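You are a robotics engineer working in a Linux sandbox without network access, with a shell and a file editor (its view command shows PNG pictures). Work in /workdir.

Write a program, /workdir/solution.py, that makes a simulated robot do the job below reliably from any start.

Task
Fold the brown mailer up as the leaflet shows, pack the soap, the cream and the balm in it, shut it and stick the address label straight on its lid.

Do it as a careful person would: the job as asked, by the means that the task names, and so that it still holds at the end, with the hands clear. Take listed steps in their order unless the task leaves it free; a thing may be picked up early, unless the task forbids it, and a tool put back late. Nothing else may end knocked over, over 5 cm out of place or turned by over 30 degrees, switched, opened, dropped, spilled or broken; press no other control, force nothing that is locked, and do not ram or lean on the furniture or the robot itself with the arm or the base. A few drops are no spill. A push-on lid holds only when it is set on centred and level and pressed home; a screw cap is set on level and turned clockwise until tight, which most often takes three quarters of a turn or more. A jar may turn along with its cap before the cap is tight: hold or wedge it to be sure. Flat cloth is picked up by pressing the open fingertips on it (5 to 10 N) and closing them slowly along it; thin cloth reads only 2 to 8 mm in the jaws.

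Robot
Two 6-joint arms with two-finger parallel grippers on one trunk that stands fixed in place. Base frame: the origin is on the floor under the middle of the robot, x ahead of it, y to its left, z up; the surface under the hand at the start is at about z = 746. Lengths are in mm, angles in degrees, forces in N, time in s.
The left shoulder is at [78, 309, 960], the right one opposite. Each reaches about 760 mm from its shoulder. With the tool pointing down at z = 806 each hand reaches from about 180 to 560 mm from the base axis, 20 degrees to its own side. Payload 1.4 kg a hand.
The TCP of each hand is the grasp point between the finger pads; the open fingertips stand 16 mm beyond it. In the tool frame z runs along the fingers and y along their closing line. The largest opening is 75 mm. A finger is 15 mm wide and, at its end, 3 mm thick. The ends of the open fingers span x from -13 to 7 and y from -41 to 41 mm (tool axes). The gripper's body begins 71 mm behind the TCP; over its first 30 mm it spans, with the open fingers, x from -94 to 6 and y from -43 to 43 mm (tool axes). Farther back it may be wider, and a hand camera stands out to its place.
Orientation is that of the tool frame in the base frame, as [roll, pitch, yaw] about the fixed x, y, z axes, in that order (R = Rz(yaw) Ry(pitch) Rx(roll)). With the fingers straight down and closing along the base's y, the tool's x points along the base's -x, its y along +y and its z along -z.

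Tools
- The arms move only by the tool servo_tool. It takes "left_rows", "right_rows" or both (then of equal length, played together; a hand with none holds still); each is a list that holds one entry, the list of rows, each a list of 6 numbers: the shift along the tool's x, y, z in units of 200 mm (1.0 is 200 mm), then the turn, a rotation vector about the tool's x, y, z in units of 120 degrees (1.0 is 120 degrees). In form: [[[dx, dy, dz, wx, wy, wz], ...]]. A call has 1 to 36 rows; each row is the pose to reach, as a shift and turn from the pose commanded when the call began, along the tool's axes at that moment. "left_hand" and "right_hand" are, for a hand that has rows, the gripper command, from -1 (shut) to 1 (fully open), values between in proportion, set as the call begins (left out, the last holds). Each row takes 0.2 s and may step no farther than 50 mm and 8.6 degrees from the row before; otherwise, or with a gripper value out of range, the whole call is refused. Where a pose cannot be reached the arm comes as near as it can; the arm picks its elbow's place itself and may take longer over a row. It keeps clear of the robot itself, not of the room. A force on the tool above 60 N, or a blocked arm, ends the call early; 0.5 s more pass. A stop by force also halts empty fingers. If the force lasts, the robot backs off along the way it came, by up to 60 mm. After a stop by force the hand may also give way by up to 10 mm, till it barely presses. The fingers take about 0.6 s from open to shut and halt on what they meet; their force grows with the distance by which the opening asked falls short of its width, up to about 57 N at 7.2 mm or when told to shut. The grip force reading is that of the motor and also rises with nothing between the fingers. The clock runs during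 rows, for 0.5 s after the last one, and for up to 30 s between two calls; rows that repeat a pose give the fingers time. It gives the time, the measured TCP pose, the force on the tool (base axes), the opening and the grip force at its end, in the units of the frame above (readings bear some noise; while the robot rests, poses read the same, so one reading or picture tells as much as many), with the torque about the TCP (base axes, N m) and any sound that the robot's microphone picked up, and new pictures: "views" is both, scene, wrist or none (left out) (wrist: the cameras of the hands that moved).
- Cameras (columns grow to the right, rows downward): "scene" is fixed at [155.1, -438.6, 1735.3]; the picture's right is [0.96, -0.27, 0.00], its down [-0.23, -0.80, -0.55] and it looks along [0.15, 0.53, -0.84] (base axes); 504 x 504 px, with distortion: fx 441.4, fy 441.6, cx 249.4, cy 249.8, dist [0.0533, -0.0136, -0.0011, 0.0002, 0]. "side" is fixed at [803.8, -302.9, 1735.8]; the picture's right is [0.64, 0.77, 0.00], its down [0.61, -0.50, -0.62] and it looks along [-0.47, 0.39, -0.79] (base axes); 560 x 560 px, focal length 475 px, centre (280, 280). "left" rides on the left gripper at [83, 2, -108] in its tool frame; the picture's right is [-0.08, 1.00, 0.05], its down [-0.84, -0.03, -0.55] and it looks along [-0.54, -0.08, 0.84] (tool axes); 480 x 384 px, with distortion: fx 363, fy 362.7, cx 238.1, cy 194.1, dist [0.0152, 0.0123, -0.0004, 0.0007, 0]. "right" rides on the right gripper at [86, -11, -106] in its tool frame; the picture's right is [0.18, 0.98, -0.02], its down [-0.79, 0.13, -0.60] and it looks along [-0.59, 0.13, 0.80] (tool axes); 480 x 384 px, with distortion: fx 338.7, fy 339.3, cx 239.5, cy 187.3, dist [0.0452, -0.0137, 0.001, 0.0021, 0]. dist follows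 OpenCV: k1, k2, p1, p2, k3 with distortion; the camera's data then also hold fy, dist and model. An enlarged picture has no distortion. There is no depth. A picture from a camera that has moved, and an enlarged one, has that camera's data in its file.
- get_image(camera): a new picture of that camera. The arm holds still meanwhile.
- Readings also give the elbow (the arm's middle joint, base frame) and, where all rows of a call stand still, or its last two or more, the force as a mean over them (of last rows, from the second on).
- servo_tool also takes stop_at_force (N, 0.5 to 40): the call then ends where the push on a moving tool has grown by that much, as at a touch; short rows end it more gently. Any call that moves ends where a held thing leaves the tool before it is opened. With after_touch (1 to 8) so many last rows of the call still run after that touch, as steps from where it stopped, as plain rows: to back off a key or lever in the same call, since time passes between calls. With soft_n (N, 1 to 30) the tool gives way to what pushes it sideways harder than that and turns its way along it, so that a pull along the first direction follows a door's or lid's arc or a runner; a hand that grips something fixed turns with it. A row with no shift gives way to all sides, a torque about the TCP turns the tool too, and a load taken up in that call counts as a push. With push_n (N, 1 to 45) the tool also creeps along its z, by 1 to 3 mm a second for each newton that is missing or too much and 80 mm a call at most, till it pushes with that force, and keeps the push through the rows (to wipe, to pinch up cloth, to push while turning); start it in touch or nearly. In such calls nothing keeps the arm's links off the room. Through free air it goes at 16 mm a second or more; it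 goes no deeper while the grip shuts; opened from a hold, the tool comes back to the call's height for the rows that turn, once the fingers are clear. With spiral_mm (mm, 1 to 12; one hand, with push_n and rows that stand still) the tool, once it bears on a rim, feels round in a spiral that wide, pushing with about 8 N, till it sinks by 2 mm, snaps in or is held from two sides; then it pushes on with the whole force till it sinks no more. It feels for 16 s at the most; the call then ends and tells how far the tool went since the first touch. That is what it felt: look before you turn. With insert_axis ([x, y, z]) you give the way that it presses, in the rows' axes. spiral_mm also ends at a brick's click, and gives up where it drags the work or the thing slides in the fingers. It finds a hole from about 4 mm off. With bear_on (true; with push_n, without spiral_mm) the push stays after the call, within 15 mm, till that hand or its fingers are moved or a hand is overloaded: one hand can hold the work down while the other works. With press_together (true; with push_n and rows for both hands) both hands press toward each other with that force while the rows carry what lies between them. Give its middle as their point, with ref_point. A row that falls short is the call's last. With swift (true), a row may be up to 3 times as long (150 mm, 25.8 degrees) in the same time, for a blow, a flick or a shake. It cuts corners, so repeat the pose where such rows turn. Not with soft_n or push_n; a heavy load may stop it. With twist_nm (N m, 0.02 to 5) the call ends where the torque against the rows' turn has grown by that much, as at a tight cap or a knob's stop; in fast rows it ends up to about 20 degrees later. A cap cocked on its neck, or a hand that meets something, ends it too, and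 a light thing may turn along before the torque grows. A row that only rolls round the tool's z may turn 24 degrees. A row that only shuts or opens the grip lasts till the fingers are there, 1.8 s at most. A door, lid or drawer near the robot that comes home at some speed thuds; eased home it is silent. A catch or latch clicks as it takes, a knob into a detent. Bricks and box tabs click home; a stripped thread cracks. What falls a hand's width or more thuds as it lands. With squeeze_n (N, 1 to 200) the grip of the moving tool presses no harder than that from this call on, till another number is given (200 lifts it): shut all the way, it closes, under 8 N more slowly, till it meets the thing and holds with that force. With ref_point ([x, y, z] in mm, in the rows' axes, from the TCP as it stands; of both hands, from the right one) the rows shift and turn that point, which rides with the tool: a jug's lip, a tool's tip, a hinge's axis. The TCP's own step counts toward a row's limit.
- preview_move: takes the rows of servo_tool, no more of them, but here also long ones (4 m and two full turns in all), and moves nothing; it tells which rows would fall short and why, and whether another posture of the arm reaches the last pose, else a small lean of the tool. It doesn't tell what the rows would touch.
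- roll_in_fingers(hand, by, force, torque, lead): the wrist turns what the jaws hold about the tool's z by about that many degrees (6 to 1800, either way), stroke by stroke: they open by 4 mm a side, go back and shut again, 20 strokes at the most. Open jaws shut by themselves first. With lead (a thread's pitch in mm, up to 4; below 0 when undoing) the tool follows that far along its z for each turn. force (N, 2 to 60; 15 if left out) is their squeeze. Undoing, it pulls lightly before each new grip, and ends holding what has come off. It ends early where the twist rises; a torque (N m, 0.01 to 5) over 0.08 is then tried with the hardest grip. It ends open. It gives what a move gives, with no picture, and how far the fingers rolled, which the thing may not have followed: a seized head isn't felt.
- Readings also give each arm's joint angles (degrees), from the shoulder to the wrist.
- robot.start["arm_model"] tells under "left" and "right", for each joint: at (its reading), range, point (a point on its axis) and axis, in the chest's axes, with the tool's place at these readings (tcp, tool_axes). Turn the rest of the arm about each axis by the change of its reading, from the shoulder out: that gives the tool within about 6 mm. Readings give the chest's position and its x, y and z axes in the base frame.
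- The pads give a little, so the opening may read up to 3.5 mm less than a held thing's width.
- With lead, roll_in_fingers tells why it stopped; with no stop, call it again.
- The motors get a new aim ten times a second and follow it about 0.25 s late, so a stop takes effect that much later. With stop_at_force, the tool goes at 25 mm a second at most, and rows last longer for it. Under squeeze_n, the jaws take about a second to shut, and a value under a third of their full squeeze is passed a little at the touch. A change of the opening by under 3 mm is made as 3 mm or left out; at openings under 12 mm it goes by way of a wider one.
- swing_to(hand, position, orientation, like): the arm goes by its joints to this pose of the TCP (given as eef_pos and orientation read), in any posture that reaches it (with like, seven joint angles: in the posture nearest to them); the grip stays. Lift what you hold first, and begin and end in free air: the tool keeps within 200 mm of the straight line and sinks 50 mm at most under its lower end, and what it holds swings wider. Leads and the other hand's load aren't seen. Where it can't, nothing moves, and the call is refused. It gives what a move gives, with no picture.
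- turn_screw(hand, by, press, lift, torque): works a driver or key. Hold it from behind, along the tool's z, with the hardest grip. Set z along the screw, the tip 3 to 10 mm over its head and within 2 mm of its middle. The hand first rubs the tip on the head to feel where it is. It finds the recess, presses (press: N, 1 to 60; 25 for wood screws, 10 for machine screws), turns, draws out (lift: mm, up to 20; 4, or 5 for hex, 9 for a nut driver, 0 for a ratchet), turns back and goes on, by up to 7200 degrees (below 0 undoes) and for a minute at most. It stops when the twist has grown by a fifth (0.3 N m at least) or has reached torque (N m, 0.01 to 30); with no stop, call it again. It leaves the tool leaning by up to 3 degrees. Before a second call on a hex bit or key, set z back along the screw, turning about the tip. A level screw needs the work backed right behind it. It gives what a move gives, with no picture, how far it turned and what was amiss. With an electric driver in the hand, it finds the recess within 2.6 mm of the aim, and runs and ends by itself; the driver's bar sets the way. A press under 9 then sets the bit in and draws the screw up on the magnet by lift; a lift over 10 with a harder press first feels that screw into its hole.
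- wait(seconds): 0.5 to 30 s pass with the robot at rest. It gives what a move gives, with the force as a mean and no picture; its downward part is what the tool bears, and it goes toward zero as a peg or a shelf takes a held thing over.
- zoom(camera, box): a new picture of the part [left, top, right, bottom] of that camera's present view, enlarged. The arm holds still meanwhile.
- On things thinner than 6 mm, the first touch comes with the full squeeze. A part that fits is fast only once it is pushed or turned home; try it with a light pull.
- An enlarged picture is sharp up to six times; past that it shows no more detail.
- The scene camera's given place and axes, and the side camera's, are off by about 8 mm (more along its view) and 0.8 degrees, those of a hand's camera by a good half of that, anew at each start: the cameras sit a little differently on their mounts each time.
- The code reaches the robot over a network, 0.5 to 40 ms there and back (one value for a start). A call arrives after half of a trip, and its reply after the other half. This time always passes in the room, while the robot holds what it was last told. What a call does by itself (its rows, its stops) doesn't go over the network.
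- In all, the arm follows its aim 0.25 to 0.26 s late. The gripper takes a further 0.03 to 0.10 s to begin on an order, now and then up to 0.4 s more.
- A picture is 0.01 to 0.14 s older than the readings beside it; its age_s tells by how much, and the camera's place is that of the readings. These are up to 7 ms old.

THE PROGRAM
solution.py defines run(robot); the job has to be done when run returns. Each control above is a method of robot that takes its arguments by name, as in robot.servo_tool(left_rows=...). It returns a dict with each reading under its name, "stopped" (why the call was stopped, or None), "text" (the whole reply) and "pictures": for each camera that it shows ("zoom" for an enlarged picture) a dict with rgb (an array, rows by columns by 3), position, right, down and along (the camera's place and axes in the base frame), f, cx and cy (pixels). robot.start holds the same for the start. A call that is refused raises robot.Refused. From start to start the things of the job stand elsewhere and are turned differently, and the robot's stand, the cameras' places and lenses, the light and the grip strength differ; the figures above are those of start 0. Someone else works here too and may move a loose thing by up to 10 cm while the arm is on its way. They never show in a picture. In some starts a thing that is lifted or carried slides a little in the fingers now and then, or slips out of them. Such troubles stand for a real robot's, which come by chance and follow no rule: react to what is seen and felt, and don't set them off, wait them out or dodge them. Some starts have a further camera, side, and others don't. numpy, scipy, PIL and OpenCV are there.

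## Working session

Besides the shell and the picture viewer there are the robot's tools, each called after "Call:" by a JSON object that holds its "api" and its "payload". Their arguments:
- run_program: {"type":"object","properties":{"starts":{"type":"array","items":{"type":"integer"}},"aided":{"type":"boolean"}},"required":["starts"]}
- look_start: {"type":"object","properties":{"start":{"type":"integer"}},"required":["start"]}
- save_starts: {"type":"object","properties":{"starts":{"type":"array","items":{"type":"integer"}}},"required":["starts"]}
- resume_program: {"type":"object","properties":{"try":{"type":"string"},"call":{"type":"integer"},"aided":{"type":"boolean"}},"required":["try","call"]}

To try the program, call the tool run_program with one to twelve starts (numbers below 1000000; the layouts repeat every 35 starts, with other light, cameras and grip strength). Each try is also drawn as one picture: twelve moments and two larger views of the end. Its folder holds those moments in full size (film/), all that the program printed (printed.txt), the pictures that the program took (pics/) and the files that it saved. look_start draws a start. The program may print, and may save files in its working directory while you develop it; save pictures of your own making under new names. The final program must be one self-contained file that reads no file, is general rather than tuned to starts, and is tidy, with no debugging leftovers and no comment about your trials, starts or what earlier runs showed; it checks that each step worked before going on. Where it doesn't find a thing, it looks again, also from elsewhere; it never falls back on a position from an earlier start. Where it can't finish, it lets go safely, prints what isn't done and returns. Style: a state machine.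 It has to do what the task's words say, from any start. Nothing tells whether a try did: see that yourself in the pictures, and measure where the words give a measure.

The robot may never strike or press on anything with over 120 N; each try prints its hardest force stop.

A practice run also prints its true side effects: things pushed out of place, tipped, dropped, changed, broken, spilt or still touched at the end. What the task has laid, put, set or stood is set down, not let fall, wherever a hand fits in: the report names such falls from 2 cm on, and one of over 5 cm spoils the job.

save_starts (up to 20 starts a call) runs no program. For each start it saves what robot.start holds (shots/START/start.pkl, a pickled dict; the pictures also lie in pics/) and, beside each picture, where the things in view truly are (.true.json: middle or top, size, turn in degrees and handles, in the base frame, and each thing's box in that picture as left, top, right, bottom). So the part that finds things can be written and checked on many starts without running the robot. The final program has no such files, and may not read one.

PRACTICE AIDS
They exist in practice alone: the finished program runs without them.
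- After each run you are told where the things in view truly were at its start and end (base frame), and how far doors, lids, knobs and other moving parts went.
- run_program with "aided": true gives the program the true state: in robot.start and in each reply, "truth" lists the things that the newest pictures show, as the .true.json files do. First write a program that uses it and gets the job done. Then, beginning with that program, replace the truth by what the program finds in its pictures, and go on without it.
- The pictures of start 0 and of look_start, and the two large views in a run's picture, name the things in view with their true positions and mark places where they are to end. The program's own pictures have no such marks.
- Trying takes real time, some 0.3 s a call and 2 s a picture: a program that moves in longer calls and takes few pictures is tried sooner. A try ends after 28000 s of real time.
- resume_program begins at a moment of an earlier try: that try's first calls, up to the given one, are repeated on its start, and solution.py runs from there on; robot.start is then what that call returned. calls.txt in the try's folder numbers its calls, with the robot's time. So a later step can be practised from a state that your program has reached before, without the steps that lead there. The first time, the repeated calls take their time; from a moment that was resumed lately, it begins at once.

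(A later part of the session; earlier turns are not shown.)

```bash
cd /workdir && cat src/c_rig.py src/d_plan.py
```

```text
from b_card import *  # DEV


# ---------------------------------------------------------------- the arms
# The work frame has the base's axes, with z = 0 on the table top.

TIP = vec(0, 0, 16)
FRICTION = vec(0.15, 0.39, 0.18, 0.14, 0.24, 0.23)
BACKLASH = 0.13
STIFFNESS = vec(78, 78, 74, 14, 14, 11)
# Errors of an arm: joint zeros, joint scales, sag of the wrist, stand, camera mount.
ERROR_MEAN = np.r_[0, 0.6, 0.4, 0, 0, 0, -0.2, 0, -0.4, 0, -0.2, 0, 0.4, 0.1, 0.2, 0.13,
                   0, 0, 0, 0, -0.9, 0, np.zeros(6)]
ERROR_SIGMA = np.r_[1.2, 1.2, 1.2, 2.5, 2.5, 2.5, 0.3, 0.8, 0.6, 0.7, 0.5, 0.2, 0.3, 0.3, 0.1, 0.1,
                    20, 20, 12, 0.4, 0.5, 1.0, 5, 4, 5, 0.4, 0.4, 0.4]
# Half the thickness of the shut fingers along the tool's z.
FINGER_Z, FINGER_HALF = vec(-63, -53, -12, 16), vec(23.3, 23.3, 6.3, 1.9)


class Failure(Exception):
    """A step that cannot be finished."""


def tool_pose(tip, pointing, front):
    """Tool pose with the fingertips at tip, the fingers along pointing and the camera toward front."""
    z = unit(np.asarray(pointing, float))
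    y = unit(np.cross(z, front))
    return tip_pose(tip, np.c_[np.cross(y, z), y, z])


def tip_pose(tip, r):
    return frame(r, np.asarray(tip, float) - r @ TIP)


def shifted(t, d):
    return frame(t[:3, :3], t[:3, 3] + d)


def reading(reply, hand):
    turn = Rotation.from_euler("xyz", reply[hand + "_orientation"], degrees=True)
    return frame(turn.as_matrix(), reply[hand + "_eef_pos"])


class Arm:
    """One arm: what it reads, what it was last told, and where its tool truly is."""

    def __init__(self, start, hand, table):
        self.hand, self.chain = hand, Chain(start, hand)
        self.stand = frame(p=(0, 0, -table))
        self.errors = ERROR_MEAN.copy()
        self.aim = reading(start, hand)
        self.mount = inv(self.aim) @ View(start["pictures"][hand]).pose
        self.way, self.push = np.zeros(6), np.zeros(3)
        self.sights, self.outline, self.load = [], None, []
        self.q, self.slack = self.chain.at, 0.0
        self.read(start)
        self.wanted = self.q

    def read(self, reply):
        seed = np.array(reply[self.hand + "_joint angles"], float)[JOINTS]
        q = self.chain.solve(reading(reply, self.hand), seed)[0]
        self.slack = np.clip(self.slack + (q[0] - self.q[0]) / BACKLASH, -1, 1)
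        self.q = q
        self.opening = reply[self.hand + "_grip_width"]
        self.force = np.array(reply.get(self.hand + "_mean force", reply[self.hand + "_contact_force"]), float)

    def true_pose(self, q, slack, errors=None):
        e = self.errors if errors is None else errors
        tool, points, axes = self.chain.links(q)
        load = (np.cross(apply(tool, vec(-44, 0, -115)) - points[3:5], -0.011 * EZ) * axes[3:5]).sum(1)
        dq = e[:6] + e[6:12] * (q - vec(20, 50, 70, 45, 90, 0)) / 100
        dq[0] -= BACKLASH * slack
        dq[3:5] += e[12:14] * load + e[14:16] * np.tanh(load / 0.1)
        return self.foot(e) @ self.chain.links(q + dq)[0]

    def foot(self, errors):
        """The robot's base frame in the work frame, as this arm finds it."""
        root = self.chain.points[0]
        return self.stand @ frame(rotvec(errors[19:22]), errors[16:19] + root) @ frame(p=-root)

    @property
    def pose(self):
        return self.true_pose(self.q, self.slack)

    @property
    def tip(self):
        return apply(self.pose, TIP)

    @property
    def goal(self):
        return self.true_pose(self.wanted, self.way[0])

    def eye(self, errors=None):
        e = self.errors if errors is None else errors
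        return self.mount @ frame(rotvec(e[25:28]), e[22:25])

    def posture(self, poses):
        """Nearly exact joint readings for many true tool poses, and the places of the arm's joints."""
        foot = self.foot(self.errors)
        q, joints = self.chain.posture(inv(foot) @ np.asarray(poses))
        return q - self.errors[:6], apply(foot, joints)

    def poses(self, postures):
        return self.foot(self.errors) @ self.chain.links(postures + self.errors[:6])[0]

    def lead(self, q, push):
        """How far the joints' commands have to lie ahead for the fingertips to exert this push."""
        tool, points, axes = self.chain.links(q)
        tip = tool[..., None, :3, :3] @ TIP + tool[..., None, :3, 3]
        return np.degrees(np.cross(axes, tip - points) @ push / 1000 / STIFFNESS)

    def lag(self, pose=None):
        """The further push that would bring the fingertips to where they are wanted."""
        leads = np.stack([self.lead(self.q, axis) for axis in np.eye(3)], 1)
        wanted = self.wanted if pose is None else self.joints(pose, self.slack)
        return np.linalg.lstsq(leads / FRICTION[:, None], (wanted - self.q) / FRICTION, rcond=None)[0]

    def joints(self, pose, slack=0.0):
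        exact = self.posture(pose)[0]
        q = np.clip(exact, self.chain.low, self.chain.high)
        for _ in range(2):
            q = q + wrap(exact - self.posture(self.true_pose(q, slack))[0])
        return q

    def rows(self, path, pushes):
        """Rows for true tool poses, led so that the soft joints overcome their friction and exert the pushes."""
        aims = [self.aim]
        for pose, push in zip(path, pushes):
            q = self.joints(pose, self.way[0])
            if self.chain.margin(q) < -3:
                raise Failure(f"the {self.hand} hand cannot reach its next pose")
            way = np.clip(self.way + (q - self.wanted) / 0.12, -1, 1)
            q[0] += BACKLASH * (way[0] - self.way[0])
            self.wanted, self.way = q, way
            self.push = np.array(push, float)
            lead = FRICTION * way + self.lead(q, self.push)
            aim = self.chain.links(np.clip(q + lead, self.chain.low + 1, self.chain.high - 1))[0]
            step = gap(aims[-1], aim)
            excess = max(np.linalg.norm(step[:3]) / 49.5, np.linalg.norm(step[3:]) / 8.5)
            aims.append(aim if excess <= 1 else blend(aims[-1], aim, 1 / excess))
        back, self.aim = inv(aims.pop(0)), aims[-1]
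        return [[float(v) for v in np.r_[d[:3, 3] / 200, logrot(d[:3, :3]) / 120]] for d in (back @ a for a in aims)]

    def restart(self):
        self.aim, self.wanted, self.way = self.chain.links(self.q)[0], self.q, np.zeros(6)
        self.push = np.zeros(3)

    def view(self, picture):
        """The hand camera's picture, with its true pose and with the fingers masked."""
        view = View(picture)
        view.pose = self.pose @ self.eye()
        for s in (1, -1):
            for rim in ([(7, 16), (-7, 16), (7, -12), (-34, -12)], [(7, -12), (-34, -12), (7, -66), (-96, -50)]):
                corners = [(x, s * (self.opening / 2 + k * np.interp(z - 13 * (z < -20), FINGER_Z, FINGER_HALF)), z)
                           for x, z in rim for k in (0, 1)] + [(7, s * (self.opening / 2 + 23.3), -53)] * (rim[0][1] < 0)
                hull = cv2.convexHull(np.round(view.project(np.array(corners), self.eye())).astype(np.int32))
                cv2.fillConvexPoly(view.free, hull, 0)
        body = [(x, y, z) for x in (7, -96) for y in (-62, 62) for z in (-60, -80)]
        cv2.fillConvexPoly(view.free, cv2.convexHull(view.project(np.array(body), self.eye()).astype(np.int32)), 0)
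        view.free = cv2.erode(view.free, np.ones((7, 7) if self.outline else (31, 31)))
        return view

    def trace_fingers(self, views):
        """Find the outline of the shut fingers in pictures with different backgrounds."""
        view = views[0]
        light = cv2.GaussianBlur(np.median([v.layers[..., 0] for v in views], axis=0), (0, 0), 0.8)
        z = np.r_[np.arange(12, -10, -2.0), np.arange(-16, -48, -3.0)]
        half = np.interp(z, FINGER_Z, FINGER_HALF)
        places = np.vstack([np.c_[0 * z + 6.3, s * half, z] for s in (1, -1)] + [[6.1, 0, 15.6]] * 6)
        outward = np.vstack([np.tile(s * EY, (len(z), 1)) for s in (1, -1)] + [unit(EX + EZ)] * 6)
        px = view.project(places, self.mount)
        across = unit(view.project(places + outward, self.mount) - px)
        shifts = np.stack(np.meshgrid(np.arange(-30, 31), np.arange(-30, 31)), -1).reshape(-1, 1, 2)
        contrast = sample(light, px + shifts + 2 * across) - sample(light, px + shifts - 2 * across)
        px = px + shifts[np.argmax(contrast.sum(1))]
        offsets = np.arange(-9, 9.1, 0.5)
        rise = np.gradient(np.exp(sample(light, px[:, None] + offsets[:, None] * across[:, None])), axis=1)
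        offset, _ = peaks(offsets, rise / rise.max(), 8)
        self.outline = (view, places, across, px + offset[:, None] * across)

    def calibrate(self):
        """Fit the arm's errors to the camera poses that were measured against the blank."""
        def residual(e):
            parts = [root @ gap(seen, inv(place) @ self.true_pose(q, slack, e) @ self.eye(e))
                     for q, slack, place, seen, root in self.sights]
            if self.outline:
                view, places, across, found = self.outline
                parts.append(((view.project(places, self.eye(e)) - found) * across).sum(1) / 3)
            return np.concatenate(parts + [(e - ERROR_MEAN) / ERROR_SIGMA])

        count = 6 * len(self.sights)
        for _ in range(2):
            r = residual(self.errors)
            jac = np.stack([(residual(self.errors + d) - r) / 0.01 for d in 0.01 * np.eye(len(ERROR_MEAN))], 1)
            w = np.ones(len(r))
            for _ in range(8):
                step = -np.linalg.solve(jac.T @ (jac * w[:, None]), jac.T @ (w * r))
                misfit = ((r + jac @ step)[:count].reshape(-1, 6) ** 2).mean(1)
                w[:count] = np.repeat(1 / (1 + misfit / 3), 6)
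            self.errors = self.errors + step
        return misfit


def steps_between(a, b, shift, turn):
    d = gap(a, b)
    return max(1, math.ceil(np.linalg.norm(d[:3]) / shift), math.ceil(np.linalg.norm(d[3:]) / turn))


def through(start, poses, speed):
    """Row poses along straight lines through the given poses, at about speed mm/s."""
    path = []
    for a, b in zip([start] + list(poses), poses):
        n = steps_between(a, b, min(0.2 * speed, 42), 7.0)
        at_tip = frame(p=TIP)
        path += [blend(a @ at_tip, b @ at_tip, (i + 1) / n) @ inv(at_tip) for i in range(n)]
    return path


class Rig:
    """Both arms and the cameras, moved and read in the work frame."""

    def __init__(self, robot):
        self.robot = robot
        start = robot.start
        self.table = start["chest position"][2] - 210
        self.arms = {h: Arm(start, h, self.table) for h in HANDS}
        self.fixed = {c: View(p) for c, p in start["pictures"].items() if c not in HANDS}
        for view in self.fixed.values():
            view.pose = shifted(view.pose, -self.table * EZ)
        self.heard = ""

    def call(self, tool, **args):
        reply = getattr(self.robot, tool)(**args)
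        if "left_eef_pos" in reply:
            for arm in self.arms.values():
                arm.read(reply)
        self.heard += " ".join(str(v) for k, v in reply.items() if "sound" in k or "heard" in k)
        trace(self, tool, args, reply)  # TRACE
        return reply

    def play(self, paths, grips=None, pushes=None, **options):
        """Run row poses for one or both hands, with a push of the fingertips for each row."""
        count = max(len(p) for p in paths.values())
        paths = {h: p + p[-1:] * (count - len(p)) for h, p in paths.items()}
        pushes = {h: list((pushes or {}).get(h, [np.zeros(3)])) for h in paths}
        pushes = {h: p + p[-1:] * (count - len(p)) for h, p in pushes.items()}
        first = 0
        for _ in range(count // 36 + 6):
            part = slice(first, min(first + 36, count))
            args = {h + "_rows": [self.arms[h].rows(p[part], pushes[h][part])] for h, p in paths.items()}
            for h, width in (grips or {}).items():
                args[h + "_hand"] = float(np.clip(width / 37.5 - 1, -1, 1))
            reply = self.call("servo_tool", **args, **options)
            stopped = reply["stopped"] or ""
            if "left the tool" in stopped and len(paths) == 1:
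                # Card that springs away from the fingers counts as lost; whoever carries checks the grip.
                row = re.search(r"row (\d+)", stopped)
                first = min(first + int(row[1]), part.stop) - 1 if row else part.stop - 1
                self.arms[next(iter(paths))].restart()
                continue
            if stopped or any("out of reach" in key for key in reply):
                for h in paths:
                    self.settle(h, reply)
                break
            for h in paths:
                if abs(self.arms[h].way[0]) == 1:
                    self.arms[h].slack = self.arms[h].way[0]
            first = part.stop
            if first == count:
                return
        raise Failure(f"a move of the {' and '.join(paths)} hand ended early")

    def settle(self, hand, reply):
        """After a call that ended early, command the hand to where it is."""
        self.arms[hand].restart()
        try:
            self.call("swing_to", hand=hand, position=list(reply[hand + "_eef_pos"]),
                      orientation=list(reply[hand + "_orientation"]))
        except self.robot.Refused:
            pass

    def line(self, hand, poses, speed=100, grip=None, push=(0, 0, 0), **options):
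        path = through(self.arms[hand].goal, poses, speed)
        self.play({hand: path}, None if grip is None else {hand: grip}, {hand: [vec(*push)]}, **options)

    def press(self, hand, push, rows=3):
        arm = self.arms[hand]
        self.play({hand: [arm.goal] * rows}, None, {hand: np.linspace(arm.push, push, rows + 1)[1:]})

    def grip(self, hand, width, rows=3, **options):
        self.play({hand: [self.arms[hand].goal] * rows}, {hand: width}, **options)

    def sweep(self, hand, a, b):
        """Row poses from a to b: the fingertips go straight while the wrist turns the way its joints allow."""
        arm = self.arms[hand]
        qa, qb = arm.joints(a), arm.joints(b)
        pa, pb = apply(a, TIP), apply(b, TIP)
        n = steps_between(a, b, 40, 7.0)
        for _ in range(30):
            path = [tip_pose(pa + s * (pb - pa), arm.true_pose(qa + s * (qb - qa), 0.0)[:3, :3])
                    for s in np.arange(1, n + 1) / n]
            if arm.chain.margin(arm.posture(path)[0]).min() < 1:
                path = [arm.true_pose(qa + s * (qb - qa), 0.0) for s in np.arange(1, n + 1) / n]
            if all(steps_between(p, q, 44, 7.6) == 1 for p, q in zip([a] + path, path)):
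                break
            n += 1 + n // 10
        return path

    def picture(self, camera):
        picture = self.call("get_image", camera=camera)["pictures"][camera]
        if camera in HANDS:
            return self.arms[camera].view(picture)
        view = View(picture)
        view.pose = self.fixed[camera].pose
        return view

    def close_up(self, camera, points):
        """An enlarged picture from a fixed camera that takes in these points."""
        whole = self.fixed[camera]
        px = whole.project(points, whole.pose)
        size = np.array(whole.rgb.shape[1::-1])
        half = np.clip(0.5 * np.ptp(px, axis=0).max() + 6, size.min() / 12, size.min() / 2)
        middle = np.clip(0.5 * (px.min(0) + px.max(0)), half, size - half)
        box = [int(round(v)) for v in np.r_[middle - half, middle + half]]
        view = View(self.call("zoom", camera=camera, box=box)["pictures"]["zoom"])
        view.pose = whole.pose
        return view
from c_rig import *  # DEV


# ---------------------------------------------------------------- room to move

def hand_spheres(opening):
    """Spheres (x, y, z, radius) in tool axes that fill the gripper and its camera."""
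    spheres = []
    for z in (14.5, 11.5, 8.5, 5.5, 2, -2, -7, -13, -21, -31, -42, -53):
        r = np.interp(z, FINGER_Z, FINGER_HALF) / 2
        back = np.interp(z, (-53, -46, -33, 16), (-95, -73, -53, -6))
        for x in np.linspace(6.5 - r, back + 1.3 * r, 2 + int((6.5 - back) / (8 + 2 * r))):
            spheres += [(x, s * (opening / 2 + r), z, r + 0.5) for s in (1, -1)]
    reach = max(39, opening / 2 + 24) - 11
    spheres += [(x, y, -74, 14) for x in np.linspace(-4, -85, 4) for y in np.linspace(-reach, reach, 4)]
    spheres += [(-44, 0, z, 30) for z in (-105, -135)] + [(-80, 0, -98, 17), (84, 0, -120, 21)]
    spheres += [(x, 0, -120, 9) for x in (-5, 15, 35, 55)]
    return np.array(spheres, float)


LINK_BLEND = np.array([np.eye(5)[i] * (1 - s) + np.eye(5)[i + 1] * s for i in (0, 1) for s in np.arange(0, 1, 0.2)]
                      + list(np.eye(5)[2:]))
LINK_RADII = vec(48, 38, 38, 38, 48, 52, 42, 38, 38, 38, 44, 40, 48)


def body_spheres(arm, poses, opening=0.0, loaded=False):
    """Centres (pose, sphere, 3) and radii of the whole arm at these tool poses, and its joints' margins."""
    poses = np.asarray(poses)
    q, joints = arm.posture(poses)
    hand = np.vstack([hand_spheres(opening), *arm.load * loaded])
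    centres = hand[:, :3] @ np.swapaxes(poses[..., :3, :3], -1, -2) + poses[..., None, :3, 3]
    return np.concatenate([centres, LINK_BLEND @ joints], -2), np.r_[hand[:, 3], LINK_RADII], arm.chain.margin(q)


Block = namedtuple("Block", "place half")


def box_distance(points, place, half):
    d = np.abs(apply(inv(place), points)) - half
    return np.linalg.norm(np.maximum(d, 0), axis=-1) + np.minimum(d.max(-1), 0)


def plate_gap(arm, q, opening, push=np.zeros(3)):
    """Room left before the robot would refuse these postures as too near its own mounting plate."""
    tools = arm.chain.links(q + arm.lead(q, push))[0]
    hand = hand_spheres(opening)
    hand = np.vstack([hand[hand[:, 3] > 6], (-44, 0, -175, 38)])
    centres = hand[:, :3] @ np.swapaxes(tools[..., :3, :3], -1, -2) + tools[..., None, :3, 3]
    plate = frame(p=arm.chain.points[0] * vec(1, 0, 1) - 80 * EZ)
    return (box_distance(centres, plate, vec(126, 430, 36)) - hand[:, 3]).min(-1)


def sphere_gap(a, ra, b, rb):
    """Least gap between two sets of spheres; leading axes broadcast."""
    a, b = a.astype(np.float32), b.astype(np.float32)
    d2 = (a * a).sum(-1)[..., :, None] + (b * b).sum(-1)[..., None, :] - 2 * a @ np.swapaxes(b, -1, -2)
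    return (np.sqrt(np.maximum(d2, 0)) - (ra[:, None] + rb).astype(np.float32)).min((-1, -2))


def card_distance(points, place, angles, skip=()):
    """Distance of points from the mailer's panels."""
    best = np.full(points.shape[:-1], 90.0)
    for name, t in folded(angles).items():
        if name not in skip:
            p = apply(inv(place @ t), points)
            above = np.maximum(np.abs(p[..., 2] - MID) - MID, 0)
            near = above < best
            beside = PANELS[name].outside(p[near][:, :2])
            best[near] = np.minimum(best[near], np.where(above[near] > 0, np.hypot(above[near], np.maximum(beside, 0)),
                                                         np.maximum(beside, -6)))
    return best


# How far (mm) a degree of each joint moves the hand.
LEVER = vec(8, 8, 7, 4.5, 3.5, 2)


def joint_line(a, b):
    return np.linspace(a, b, 2 + int(np.linalg.norm((b - a) * LEVER) / 7))[1:]


def search_way(start, goal, free):
    """Corners of a free way in joint space, found by growing a tree from each end."""
    random = np.random.default_rng(0)
    trees = [[(start, None)], [(goal, None)]]

    def grow(tree, aim):
        i = int(np.argmin([np.linalg.norm((aim - q) * LEVER) for q, _ in tree]))
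        line = joint_line(tree[i][0], aim)
        count = 0
        for first in range(0, len(line), 12):
            if count == first:
                count += int(np.cumprod(free(line[first:first + 12])).sum())
        if count > 2 or count == len(line):
            tree.append((line[-1 if count == len(line) else count - 2], i))
        return count == len(line)

    def branch(tree, i):
        return [] if i is None else [tree[i][0]] + branch(tree, tree[i][1])

    for turn in range(1500):
        near, far = trees[turn % 2], trees[1 - turn % 2]
        aim = near[random.integers(len(near))][0] + random.normal(size=6) * random.choice((20, 50, 110)) / LEVER
        if grow(near, aim) and grow(far, aim):
            way = branch(trees[0], -1)[::-1] + branch(trees[1], -1)[1:]
            short = [0]
            while short[-1] < len(way) - 1:
                short.append(next(k for k in range(len(way) - 1, short[-1], -1)
                                  if k == short[-1] + 1 or free(joint_line(way[short[-1]], way[k])).all()))
            return [way[k] for k in short]
    return None


def leaning(heading, tilt, spin):
    """Tool axes with the wrist leant by tilt toward heading and the camera toward about spin (degrees)."""
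    return rot(rot(EZ, heading) @ EY, tilt) @ rot(EZ, spin + 180) @ DOWN


def all_leanings():
    turns = []
    for tilt in range(0, 101, 11):
        count = max(1, round(32 * math.sin(math.radians(tilt))))
        turns += [leaning(360 * i / count, tilt, spin) for i in range(count) for spin in range(0, 360, 18)]
    return np.array(turns)


LEANINGS = all_leanings()
STANCES = np.array([leaning(spin, tilt, spin) for spin in range(0, 360, 10) for tilt in range(-30, 31, 10)])


def poses_at(points, turns, spot=TIP):
    """Tool poses with these axes that bring the tool's spot to the points."""
    poses = np.tile(np.eye(4), (len(turns), 1, 1))
    poses[:, :3, :3], poses[:, :3, 3] = turns, points - turns @ spot
    return poses


def turn_between(a, b):
    """Angles (degrees) between each of the axes a and each of the axes b."""
    return np.degrees(np.arccos(np.clip((a.reshape(-1, 9) @ b.reshape(-1, 9).T - 1) / 2, -1, 1)))
```

```bash
cd /workdir && cat src/e_survey.py src/f_moves.py src/z_dev.py
```

```text
from d_plan import *  # DEV


# ---------------------------------------------------------------- the bench

def other(hand):
    return HANDS[1 - HANDS.index(hand)]


class Bench:
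    """What is known of the table, and the moves that any step may use."""

    def __init__(self, robot):
        self.rig = Rig(robot)
        self.arms = self.rig.arms
        self.place = None
        self.angles = {}
        self.obstacles = {}

    def boxes(self):
        """Place and half sizes of all that the hands keep clear of, the robot's own plate included."""
        left, right = (apply(arm.foot(arm.errors), arm.chain.points[0]) for arm in self.arms.values())
        x, y, z = (left + right) / 2
        turn = math.degrees(math.atan2(right[0] - left[0], left[1] - right[1]))
        return [(placed(x, y, turn, z - 74), vec(112, 424, 30)), *self.obstacles.values()]

    def room(self, hand, poses, opening=0.0):
        """Per pose, the room (mm) to the table, each thing on it, the other arm and the joints' ends."""
        arm, mate = self.arms[hand], self.arms[other(hand)]
        centres, radii, margin = body_spheres(arm, poses, opening, True)
        theirs, their_radii, _ = body_spheres(mate, mate.pose, mate.opening)
        free = [centres[..., 2]] + [box_distance(centres, place, half) for place, half in self.boxes()]
        if self.place is not None:
            free.append(card_distance(centres, self.place, self.angles))
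        return np.stack([(f - radii).min(-1) for f in free]
                        + [6 * margin, sphere_gap(centres, radii, theirs, their_radii) - 10,
                           plate_gap(arm, arm.posture(poses)[0], opening)], -1)

    def route(self, hand, target, opening):
        """Row poses through free air to the target; it goes over or round what is in the way."""
        arm = self.arms[hand]
        start = arm.goal
        ends = np.minimum(12.0, self.room(hand, [start, target], opening) - 1.5)

        def spare(poses):
            away = np.array([np.linalg.norm(poses[:, :3, 3] - p[:3, 3], axis=1) for p in (start, target)])
            need = np.minimum(12.0, np.min(ends[:, None] + 0.1 * np.maximum(away - 60, 0)[..., None], 0))
            return (self.room(hand, poses, opening) - need).min(-1)

        for height, back in ((0, 0), (50, 0), (100, 0), (0, 70), (160, 0), (130, 70), (220, 0), (200, 100), (280, 0)):
            exits = [p @ frame(p=(0, 0, -back)) for p in (start, target)]
            over = [shifted(p, EZ * max(0, height - apply(p, TIP)[2])) for p in exits]
            stops = [start, *(self.within_reach(hand, p) for p in (exits[0], *over, exits[1])), target]
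            path = [p for a, b in zip(stops, stops[1:]) if np.abs(gap(a, b)).max() > 0.05
                    for p in self.rig.sweep(hand, a, b)] or [target]
            fine = np.array([blend(a, b, s) for a, b in zip([start] + path, path) for s in (0.25, 0.5, 0.75, 1)])
            if spare(fine).min() >= 0:
                return path
        corners = search_way(*arm.posture([start, target])[0], lambda q: spare(arm.poses(q)) >= 0)
        note("search", hand, corners is not None and len(corners), ends)  # TRACE
        if corners is None:
            raise Failure(f"there is no free way for the {hand} hand")
        path = [start]
        for a, b in zip(corners, corners[1:]):
            leg = arm.poses(joint_line(a, b))
            for pose, after in zip(leg, leg[1:]):
                if steps_between(path[-1], after, 40, 7) > 1:
                    path.append(pose)
            path += [leg[-1]] * 2
        return path[1:-2] + [target]

    def within_reach(self, hand, pose):
        arm = self.arms[hand]
        for _ in range(6):
            q = arm.posture(pose)[0]
            if q[2] > 0:
                break
            pose = shifted(pose, 25 * unit((apply(arm.stand, arm.chain.points[0]) - pose[:3, 3]) * vec(1, 1, 0)))
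        if arm.chain.margin(q) > 3:
            return pose
        return arm.true_pose(np.clip(q, arm.chain.low + 3, arm.chain.high - 3), 0.0)

    def go(self, hand, target, grip=None, then=(), speed=60):
        """Travel to the target, then on along straight lines through the poses in then."""
        path = self.route(hand, target, max(self.arms[hand].opening, grip or 0))
        if then:
            path += [target] + through(target, then, speed)
        self.rig.play({hand: path}, None if grip is None else {hand: grip})

    def rest_pose(self, hand):
        return self.arms[hand].true_pose(vec(-35, -8, 112, 68, 90, 0), 0.0)

    def park(self, *hands):
        self.rig.play({h: self.route(h, self.rest_pose(h), self.arms[h].opening) for h in hands},
                      {h: 0 for h in hands})

    def find_blank(self):
        """Place the flat blank by the fixed cameras, and those cameras by the blank."""
        found = {}
        for camera in self.rig.fixed:
            view = self.rig.picture(camera)
            ahead = placed(400, 0, 0)
            place, _ = search_blank(view, inv(ahead) @ view.pose, (200, 300), np.arange(-180, 180, 3), 5)
            place = ahead @ place
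            view = self.rig.close_up(camera, apply(place, cut_edges({})[0] * 1.08))
            place = place @ search_blank(view, inv(place) @ view.pose, (24, 24), np.arange(-4, 4.1), 2)[0]
            seen, _, good, share = fit_camera(view, inv(place) @ view.pose, {}, [25, 25, 15, 1, 1, 2],
                                              [6, 4, 3, 2, 1.5, 1.2])
            note("blank", camera, good, share, place[:2, 3])  # TRACE
            if good > 130 and share > 0.35:
                found[camera] = (good, place, seen)
        if not found:
            return False
        self.place = max(found.values(), key=lambda f: f[0])[1]
        for camera, (_, _, seen) in found.items():
            self.rig.fixed[camera].pose = self.place @ seen
        self.trusted = list(found)
        return True

    def sight_blank(self, hand, view, wide):
        """Measure the hand camera's pose against the flat blank and keep it for the arm's calibration."""
        arm = self.arms[hand]
        pose = inv(self.place) @ view.pose
        if wide:
            pose = inv(search_blank(view, pose, (70, 70), np.arange(-10.5, 10.6, 1.5), 3)[0]) @ pose
        seen, info, good, share = fit_camera(view, pose, {}, [30, 30, 30, 5, 5, 5], [8, 6, 4, 3, 2, 1.5, 1.2])
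        note("sight", hand, good, share, gap(inv(self.place) @ arm.pose, seen @ inv(arm.eye())))  # TRACE
        if good < 60 or share < 0.62:
            return not wide and self.sight_blank(hand, view, True)
        spread = 3 * np.linalg.inv(info + 1e-6 * np.eye(6)) + np.diag([0.3] * 3 + [0.05] * 3) ** 2
        arm.sights.append((arm.q, arm.slack, self.place, seen, np.linalg.cholesky(np.linalg.inv(spread)).T))
        return True

    def calibrate(self, hand):
        """Look at the blank from many sides, to learn where this hand truly is."""
        arm, s = self.arms[hand], SIGN[hand]
        views = []
        for x, y, z, heading, tilt, spin in (
                (-20, 90, 190, 0, 0, 180), (0, 110, 140, 90, 20, 120), (30, 130, 100, 90, 10, 75),
                (60, 120, 80, 80, 40, 170), (-30, 150, 80, 90, 50, 215), (-20, 60, 90, 100, 40, 270),
                (-50, 0, 110, 180, 35, 260), (20, -40, 120, 0, 0, 225), (-60, -70, 100, 270, 15, 170),
                (-60, 40, 90, 190, 40, 90), (110, 60, 110, 180, 25, 100), (60, 40, 100, 20, 20, 165),
                (-80, 80, 75, 0, 15, 190)):
            tip = self.place[:3, 3] + vec(x, s * y, z)
            options = [tip_pose(tip, leaning(s * heading, tilt * k, s * (180 + (spin - 180) * k)))
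                       for k in (1, 0.85, 0.7, 0.5, 0.3)] + [tip_pose(tip, leaning(s * 150, 25, s * 170))]
            usable = np.flatnonzero(self.room(hand, options).min(-1) > 20)
            if not len(usable):
                continue
            self.go(hand, options[usable[0]])
            views.append(self.rig.picture(hand))
            if len(views) in (3, 8):
                arm.trace_fingers(views)
            if self.sight_blank(hand, views[-1], len(arm.sights) < 5):
                misfit = arm.calibrate()
        if len(arm.sights) < 6 or np.median(misfit) > 4:
            raise Failure(f"the {hand} hand's camera does not make out the blank")
        note("calibrated", hand, misfit, arm.errors)  # TRACE
from e_survey import *  # DEV


# ---------------------------------------------------------------- planned moves

class Stop:
    """A place for the fingertips, on a face with this normal, while the mailer has these angles."""

    def __init__(self, point, normal, angles, skip=(), lean=180):
        self.point, self.normal, self.angles, self.skip, self.lean = point, normal, angles, skip, lean

    def poses(self, turns, spot=TIP):
        reach = np.abs(self.normal @ turns) @ vec(6.1, 1.9, 0)
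        return poses_at(self.point + reach[:, None] * self.normal, turns, spot)


def fork(rim, way, opening, tilt, lean=0.0, out=0.0, up=0.0, depth=0.0):
    """Tool pose astride an edge, which lies so deep on the outer finger's pad. At tilt 90 the fingers
    run along the panel; way tells on which side the camera is."""
    r = rot(EX, -tilt) @ rot(EY, lean) @ leaning(0, 0, 180 if way > 0 else 0)
    return rim @ frame(r, vec(0, out, up) - r @ vec(0, way * opening / 2, TIP[2] - depth))


class Mover(Bench):
    """Moves whose hand orientation is chosen by the room there is."""

    def strain(self, hand, poses, angles, opening=0.0, skip=(), mate=True, push=np.zeros(3)):
        """Per pose: 0 with ample room, 1 where the arm just touches something or a joint is at its end."""
        arm, poses = self.arms[hand], np.asarray(poses)
        q = arm.posture(poses)[0]
        cost = np.maximum((18 - arm.chain.margin(q)) / 14, (34 - q[:, 2]) / 22)
        cost = np.maximum(cost, (16 - plate_gap(arm, q, opening, push)) / 13)
        near = np.flatnonzero(cost < 1)
        cost[cost >= 1] += 3
        if not len(near):
            return cost
        centres, radii, _ = body_spheres(arm, poses[near], opening)
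        want = np.full(len(radii), 20.0)
        spheres = hand_spheres(opening)
        want[:len(spheres)] = np.clip(0.2 * np.hypot(spheres[:, 0], spheres[:, 2] - TIP[2]), 0, 20)
        free = centres[..., 2].copy()
        low = free - radii < 250
        lying = [n for n, t in folded(angles).items() if t[2, 2] > 0.999 and t[2, 3] < 1]
        free[low] = np.minimum(free[low], card_distance(centres[low], self.place, angles, lying + list(skip)))
        for place, half in self.boxes():
            free = np.minimum(free, box_distance(centres, place, half) - 4)
        lack = ((want - free + radii) / (want + 2.5)).max(-1)
        if mate:
            theirs = self.arms[other(hand)]
            there, their_radii, _ = body_spheres(theirs, theirs.goal, theirs.opening)
            big, bigger = radii > 3, their_radii > 3
            apart = sphere_gap(centres[:, big], radii[big], there[bigger], their_radii[bigger])
            lack = np.maximum(lack, (40 - apart) / 26)
        cost[near] = np.maximum(cost[near], lack)
        return np.maximum(cost, 0)

    def plan(self, hand, stops, liking=None, opening=0.0, spot=TIP, turns=None, mate=True):
        """One tool pose per stop, with much room and little turning from one to the next."""
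        turns = self.place[:3, :3] @ (LEANINGS if turns is None else turns)
        extra = np.zeros(len(turns)) if liking is None else liking(turns)
        trail, total = [], None
        for stop in stops:
            poses = stop.poses(turns, spot)
            strain = self.strain(hand, poses, stop.angles, opening, stop.skip, mate)
            good = np.flatnonzero((strain < 1.4) & (-turns[:, 2, 2] >= math.cos(math.radians(stop.lean))))
            if not len(good):
                note("no room at", len(trail), strain.min(), self.strain(hand, poses, stop.angles, opening, stop.skip, False).min())  # TRACE
                raise Failure(f"the {hand} hand has no room for its move")
            q = self.arms[hand].posture(poses[good])[0]
            cost, before = 2 * strain[good] ** 2 / (1.5 - strain[good]) + extra[good], None
            if trail:
                turn = turn_between(turns[good], trail[-1][0][:, :3, :3])
                step = turn / 150 + (turn / 50) ** 2 + 1e3 * (turn > 36)
                step += total + 1e3 * (np.abs(q[:, None, 5] - trail[-1][1][:, 5]) > 70)
                before = step.argmin(1)
                cost = cost + step.min(1)
            total = cost
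            trail.append((poses[good], q, before, strain[good]))
        if total.min() > 1e3:
            raise Failure(f"the {hand} hand has no room for its move")
        i, path, worst = total.argmin(), [], []
        for poses, _, before, strain in trail[::-1]:
            path.append(poses[i])
            worst.append(strain[i])  # TRACE
            i = None if before is None else before[i]
        note("plan", hand, [lean_of(inv(self.place) @ p) for p in path[::-1]], np.array(worst[::-1]))  # TRACE
        return path[::-1]

    def choose(self, hand, options, stages, mate=True, skip=()):
        """The option whose poses have most room. Each stage is (pose of an option, angles, opening)."""
        strains = np.array([self.strain(hand, [pose(*o) for _, o in options], angles, opening, skip, mate)
                            for pose, angles, opening in stages])
        worst = strains.max(0)
        best = np.argmin(worst ** 2 + 0.2 * strains.mean(0) + 5 * (worst >= 1) + [cost for cost, _ in options])
        note("choose", hand, options[best][1], strains[:, best])  # TRACE
        if worst[best] >= 0.8: k = stages[strains[:, best].argmax()]; "MOCK" in globals() and draw(self, {hand: k[0](*options[best][1])}, k[1], {hand: k[2]}); note(why(self, hand, k[0](*options[best][1]), k[1], k[2], skip))  # TRACE
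        if worst[best] >= 1.3:
            raise Failure(f"the {hand} hand has no room for its move")
        return options[best][1]

    def lookout(self, hand, point, way, distance):
        """A pose from which the hand's camera sees the point above the fingers, from about this way and distance."""
        arm = self.arms[hand]
        eye = arm.eye()
        sight = eye[:3, :3] @ unit(vec(0, -0.2, 1))
        off = np.degrees(np.arccos(np.clip(-(LEANINGS @ sight) @ unit(way), -1, 1)))
        turns, off = LEANINGS[off < 50], off[off < 50]
        scales = (1, 0.8, 1.3)
        poses = np.vstack([poses_at(point, turns, eye[:3, 3] + k * distance * sight) for k in scales])
        q = arm.posture(poses)[0]
        cost = np.concatenate([(off / 20) ** 2 + 3 * abs(k - 1) for k in scales])
        cost += np.linalg.norm((q - arm.q) * LEVER, axis=1) / 500 + 1e3 * ((arm.chain.margin(q) < 6) | (q[:, 2] < 20))
        for part in np.array_split(np.argsort(cost)[:600], 10):
            good = part[(self.room(hand, poses[part], arm.opening).min(-1) > 25) & (cost[part] < 1e3)]
            if len(good):
                return poses[good[0]]
        raise Failure(f"the {hand} hand has no room to look")

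    def panel(self, name, angles=None):
        return self.place @ folded(self.angles if angles is None else angles)[name]

    def face(self, panel, point, angles=None):
        """Where a point of a panel lies, and the normal of the panel's inner face."""
        t = self.panel(panel, angles)
        return apply(t, point), t[:3, 2]

    def rim(self, panel, point, heading, angles=None):
        """A frame on a panel's edge: x along the edge, y outward, z off the inner face."""
        return self.panel(panel, angles) @ placed(*point, heading - 90)

    def shape(self, changes):
        return {**self.angles, **changes}

    def hold(self, hand, u, v, force, shapes=(), opening=0.0):
        """Press the mailer on the table, clear of the shapes that it is to take. Open fingers keep it from turning."""
        if abs(v) > WIDTH:
            self.angles.update({f"{hand} {part}": 0.0 for part in ("outer", "top", "inner")})
        stop = Stop(apply(self.place, (u, v, THICK)), EZ, self.angles)
        turns = self.place[:3, :3] @ (STANCES if opening else LEANINGS[LEANINGS[:, 2, 2] < -0.7])
        poses = stop.poses(turns)
        strain = np.max([self.strain(hand, poses, self.shape(a), opening, (), False, -force * EZ)
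                         for a in shapes or [{}]], 0)
        centres, radii, _ = body_spheres(self.arms[hand], poses, opening)
        across = (radii - SIGN[hand] * (apply(inv(self.place), centres)[..., 1] - v)).max(1)
        cost = 3 * strain ** 2 + across / 60 + 2 * (1 + turns[:, 2, 2])
        pose = poses[cost.argmin()]
        note("hold", hand, lean_of(inv(self.place) @ pose), strain[cost.argmin()])  # TRACE
        if strain[cost.argmin()] >= 1.3:
            raise Failure(f"the {hand} hand has no room to hold the mailer")
        raised = math.sin(math.radians(self.angles.get("bottom", 0))) * max(u + DEPTH, 0)
        self.go(hand, shifted(pose, (20 + raised) * EZ), opening, [pose], 40)
        self.rig.press(hand, -force * EZ)

    def slide(self, points, places, force=9):
        """Press on the mailer at a point for each hand, and slide it over the table through these places."""
        stages = [self.place]
        for place in places:
            a, n = stages[-1], steps_between(stages[-1], place, 10, 3)
            stages += [blend(a, place, (i + 1) / n) for i in range(n)]
        paths, pushes = {}, {}
        for hand, point in points.items():
            turns = np.array([leaning(h, t, 180 - SIGN[hand] * s) for t in (0, 10, 20, 30, 40)
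                              for h in range(0, 360 if t else 1, 30) for s in (0, 20, 40)])
            stops = [Stop(apply(p, point), EZ, self.angles) for p in stages]
            strain = np.max([self.strain(hand, stop.poses(turns), self.angles, 0, PANELS, False, -force * EZ)
                             for stop in stops[::4] + stops[-1:]], 0)
            best = np.argmin(3 * strain ** 2 + 3 * turns[:, 2, 2] + SIGN[hand] * turns[:, 1, 2] + turns[:, 0, 0])
            note("slide", hand, lean_of(turns[best]), strain[best])  # TRACE
            if strain[best] >= 1.3:
                raise Failure(f"the {hand} hand has no room to slide the mailer")
            paths[hand] = [stop.poses(turns[best:best + 1])[0] for stop in stops]
            pushes[hand] = np.array([force * (0.3 * unit(b[:3, 3] - a[:3, 3] - 0.5 * EZ) - EZ)
                                     for a, b in zip(paths[hand], paths[hand][1:])])
            self.go(hand, shifted(paths[hand][0], 20 * EZ), 0, paths[hand][:1], 40)
            self.rig.press(hand, -force * EZ)
        count, extra = len(stages) - 1, {hand: np.zeros(3) for hand in paths}
        for rows in np.array_split(np.arange(count), math.ceil(count / 3)) + [[count - 1]]:
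            self.rig.play({h: [paths[h][i + 1] for i in rows] for h in paths}, None, {h: pushes[h][rows] + extra[h] for h in paths})
            extra = {h: np.clip(extra[h] + 0.6 * self.arms[h].lag() * vec(1, 1, 0), -0.3 * force, 0.3 * force) for h in paths}
            for h in paths: st(self, "slide %s" % extra[h], h)  # TRACE
        self.place = stages[-1]
        self.rig.play({hand: [shifted(path[-1], z * EZ) for z in (0, 0, 5, 15, 30)] for hand, path in paths.items()})

    def lift_off(self, hand, height=25):
        self.rig.press(hand, np.zeros(3), 2)
        self.rig.line(hand, [shifted(self.arms[hand].goal, height * EZ)], 60)

    def shove(self, hand, poses, pushes, speed=60, grip=None):
        """Go through the poses while the fingertips exert the push that belongs to each."""
        arm = self.arms[hand]
        if DEV.get("step") and len(poses) > 2: return [(self.shove(hand, [p], [f], speed, grip), st(self, "step", hand, DEV["step"](arm))) for p, f in zip(poses, pushes)]  # TRACE
        path, forces = [arm.goal], [arm.push]
        for pose, push in zip(poses, pushes):
            leg = through(path[-1], [pose], speed)
            path += leg
            forces += list(np.linspace(forces[-1], push, len(leg) + 1)[1:])
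        self.rig.play({hand: path[1:]}, None if grip is None else {hand: grip}, {hand: forces[1:]})

    def guide(self, hand, poses, pushes, speed=40, extra=np.zeros(3)):
        """Shove through the poses one by one, and add to the pushes what it takes to keep up."""
        for pose, push in zip(poses, pushes):
            self.shove(hand, [pose], [push + extra], speed)
            extra = np.clip(extra + 0.6 * self.arms[hand].lag(), -2.5, 2.5)
            st(self, "guide %s" % extra, hand)  # TRACE
        return extra

# ---------------------------------------------------------------- development only
import pickle, base64, zlib, time, traceback
np.set_printoptions(precision=1, suppress=True, linewidth=250)
DEV = dict(calls=0, log=[], notes=[], truth=None, clock=0)
def note(*a):
    DEV['notes'].append('[%d %.0fs] ' % (DEV['calls'], DEV['clock']) + ' '.join('%.2f' % x if isinstance(x, float) else str(x) for x in a))
def trace(rig, tool, args, reply):
    DEV['calls'] += 1
    DEV['clock'] = reply.get('clock', DEV['clock'])
    if 'truth' in reply: DEV['truth'] = reply['truth']
    odd = {k: v for k, v in reply.items() if v and not any(w in k for w in ('text', 'clock', 'stops so', 'stopped in', '_eef', '_orient', 'force', '_torque', '_grip', 'joint', 'elbow', 'chest', 'truth', 'pictures'))}
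    if odd and tool not in ('zoom',): note('!!', odd)
    job = DEV.get('job')
    DEV['log'].append(dict(n=DEV['calls'], tool=tool, reply=reply, pose={h: a.pose for h, a in rig.arms.items()}, goal={h: a.goal for h, a in rig.arms.items()},
        aim={h: a.aim for h, a in rig.arms.items()}, eye={h: a.eye() for h, a in rig.arms.items()}, q={h: (a.q, a.slack, a.opening) for h, a in rig.arms.items()}, fixed={c: v.pose for c, v in rig.fixed.items()},
        place=getattr(job, 'place', None), angles=dict(getattr(job, 'angles', {})), wall=time.time()))
def tr(*names):
    out = []
    for t in DEV['truth'] or []:
        n = t['name'].replace('brown mailer ', '').replace(' wall', '').replace('left ', 'L').replace('right ', 'R')
        if 'now' in t and 'mailer' in t['name'] and (abs(t['now'] - DEV.setdefault('last', {}).get(n, 0)) > 1.5 or n in names):
            out.append('%s=%.0f' % (n, t['now'])); DEV['last'][n] = t['now']
        if n == 'brown mailer':
            b = 'box%s yaw%.0f tilt%s' % ([int(v) for v in t['centre']], t['yaw'] + 90, t['tilt'])
            if b != DEV.get('lastbox'): out.append(b)
            DEV['lastbox'] = b
    return 'TRUE ' + ' '.join(sorted(out))
def lean_of(p):
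    z = -p[:3, 2]; heading = math.degrees(math.atan2(z[1], z[0])); tilt = math.degrees(math.acos(np.clip(z[2], -1, 1)))
    x = rot(rot(EZ, heading) @ EY, -tilt) @ p[:3, 0]
    return '%.0f/%.0f/%.0f' % (heading, tilt, math.degrees(math.atan2(x[1], x[0])))
def true_angles():
    return {t['name'][13:].replace(' wall', '').replace('lid wing', 'wing').replace('tuck flap', 'tuck').replace('lid tuck', 'tuck'): t['now'] for t in DEV['truth'] or [] if 'now' in t and 'mailer' in t['name']}
def true_place(job):
    for t in DEV['truth'] or []:
        if t['name'] == 'brown mailer': return placed(371, -33, 0) @ inv(placed(376, -38, -1)) @ placed(*t['centre'][:2], t['yaw'] + 90)
def st(job, tag, h, spot=TIP):
    a = job.arms[h]; m = inv(job.place)
    note(tag, h[0], 'at', apply(m @ a.pose, spot), 'err', apply(m @ a.pose, spot) - apply(m @ a.goal, spot), 'F', a.force, 'w', a.opening, tr())
def _freeze(o):
    if isinstance(o, View):
        return ('@View', {k: (v.shape if k == 'rgb' else v) for k, v in o.__dict__.items() if k not in ('layers', 'free')})
    if isinstance(o, Block): return ('@@', *o)
    if isinstance(o, dict): return {k: _freeze(v) for k, v in o.items()}
    if isinstance(o, (list, tuple)): return type(o)(_freeze(v) for v in o)
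    if globals().get(type(o).__name__) is type(o) and hasattr(o, '__dict__'):
        return ('@' + type(o).__name__, {k: _freeze(v) for k, v in o.__dict__.items() if k != 'robot'})
    return o
def _thaw(o):
    if isinstance(o, tuple) and len(o) == 3 and isinstance(o[0], str) and o[0] == '@@': return Block(*o[1:])
    if isinstance(o, tuple) and len(o) == 2 and isinstance(o[0], str) and o[0][0] == '@':
        c = globals()[o[0][1:]]; x = c.__new__(c); x.__dict__.update({k: _thaw(v) for k, v in o[1].items()})
        if c is View: x.rgb = np.zeros(x.rgb, np.uint8)
        return x
    if isinstance(o, dict): return {k: _thaw(v) for k, v in o.items()}
    if isinstance(o, (list, tuple)): return type(o)(_thaw(v) for v in o)
    return o
def checkpoint(job, name):
    pickle.dump((DEV['calls'], _freeze(job.__dict__)), open('ck_%d.pkl' % DEV['calls'], 'wb'))
    note('== CHECKPOINT', name, tr())
def revive(cls, robot):
    if not CHECKPOINT:
        job = cls(robot)
    else:
        DEV['calls'], d = pickle.loads(zlib.decompress(base64.b64decode(CHECKPOINT)))
        job = cls.__new__(cls); job.__dict__.update(_thaw(d)); job.rig.robot = robot; job.arms = job.rig.arms
    DEV['job'] = job
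    for a in job.arms.values(): a.__dict__.setdefault('push', np.zeros(3)); a.__dict__.setdefault('load', [])
    job.obstacles.pop('stand', None)
    return job
def snap(job, size=190, cams=('scene', 'side'), at=(30, 0, 40)):
    for c in cams:
        if c in job.rig.fixed: job.rig.close_up(c, apply(job.place, np.array(at) + size * np.r_[np.eye(3)[:2], -np.eye(3)[:2]]))
def run(robot):
    t = time.time()
    import signal
    def bark(*a): raise RuntimeError('watchdog')
    signal.signal(signal.SIGVTALRM, bark); signal.setitimer(signal.ITIMER_VIRTUAL, 120 if "MOCK" in globals() else 900, 5)
    signal.signal(signal.SIGALRM, bark); signal.setitimer(signal.ITIMER_REAL, 3600, 5)
    try:
        main(robot)
    except Exception:
        note(" | ".join(l.strip() for l in traceback.format_exc().split("\n") if l.strip(" ~^") and "File" not in l)[-420:])
    note('wall %.0f cpu %.0f' % (time.time() - t, time.process_time()))
    open('notes.txt', 'w').write('\n'.join(DEV['notes']) + '\n')
    pickle.dump(DEV['log'], open('log.pkl', 'wb'))
def true_obstacles(job, n=31):
    T = {'goods': ((484, 365, -88), (55, 130, 26)), 'feeder': ((399, -394, -81), (60, 59, 76)), 'leaflet': ((740, -40, 0), (50, 200, 200))}
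    job.obstacles = {k: (placed(*p), vec(*h)) for k, (p, h) in T.items()}
def true_look(job):
    seen = {}
    for c in (*job.rig.fixed, *HANDS):
        job.rig.picture(c) if c in HANDS else job.rig.close_up(c, apply(job.place, cut_edges(job.angles)[0] * 1.15))
        seen.update(true_angles())
    if DEV['truth'] is None: return
    DEV['log'][-1]['look'] = (dict(job.angles), seen, true_place(job))
    job.angles.update(seen)
    t = [t for t in DEV['truth'] if t['name'] == 'brown mailer'][0]
    job.angles['bottom'] = t['tilt']
    if t['tilt'] < 3:
        p = true_place(job); d = gap(job.place, p)
        if np.abs(d[:2]).max() > 1.4 or abs(d[5]) > 1.2: job.place = p
        note('look', d[[0, 1, 5]], tr())
def draw(job, poses=None, angles=None, openings=None, name='/workdir/view/d.png', k=1.0):
    out = []; m = inv(job.place); angles = job.angles if angles is None else angles
    for ax in (np.array([[0, -1, 0], [-1, 0, 0]]), np.array([[0, -1, 0], [0, 0, -1]]), np.array([[-1, 0, 0], [0, 0, -1]])):
        im = np.full((420, 460, 3), 255, np.uint8); c = vec(230, 210 if ax[1, 0] else 390)
        P = lambda p: np.round(k * np.asarray(p) @ ax.T + c).astype(np.int32)
        for h, col in zip(HANDS, ((0, 0, 220), (220, 90, 0))):
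            a = job.arms[h]; ce, ra, _ = body_spheres(a, (poses or {}).get(h, a.goal), (openings or {}).get(h, a.opening))
            for p, r in zip(P(apply(m, ce)), ra): cv2.circle(im, tuple(map(int, p)), max(1, int(k * r)), col, 1)
        for n, t in folded(angles).items(): cv2.polylines(im, [P(apply(t, np.c_[PANELS[n].outline, np.full(len(PANELS[n].outline), MID)]))], True, (0, 90, 0), 2)
        for pl, half in job.boxes():
            cv2.polylines(im, [cv2.convexHull(P(apply(m @ pl, np.array([(x, y, z) for x in (1, -1) for y in (1, -1) for z in (1, -1)]) * half)))], True, (120, 120, 120), 1)
        out.append(im)
    cv2.imwrite(name, np.hstack(out))
def why(job, hand, pose, angles, opening=0.0, skip=()):
    arm = job.arms[hand]; q = arm.posture(pose)[0]; c, r, m = body_spheres(arm, pose, opening)
    t = job.arms[other(hand)]; tc, tr_, _ = body_spheres(t, t.goal, t.opening); big = r > 3
    card = {n: (card_distance(c[big], job.place, angles, [k for k in PANELS if k != n]) - r[big]).min() for n in PANELS if n not in skip}
    n = min(card, key=card.get)
    box = [int((box_distance(c, *b) - r).min()) for b in job.boxes()]
    return 'q%s margin %.0f plate %.0f table %.0f mate %.0f %s %.0f boxes %s' % (q.round().astype(int), m, plate_gap(arm, q, opening), (c[big, 2] - r[big]).min(), sphere_gap(c, r, tc, tr_), n, card[n], box)
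W = lambda: placed(371, -33, 0) @ inv(placed(376, -38, -1))
def thing(name):
    for t in DEV['truth'] or []:
        if t['name'] == name: return t
def lab(name='address label'): return ' '.join(str(v) for k, v in (thing(name) or {}).items() if k not in ('name', 'box', 'size'))
def shots(job, p, size=90):
    for c in job.rig.fixed: job.rig.close_up(c, p + size * np.r_[np.eye(3), -np.eye(3)])
```

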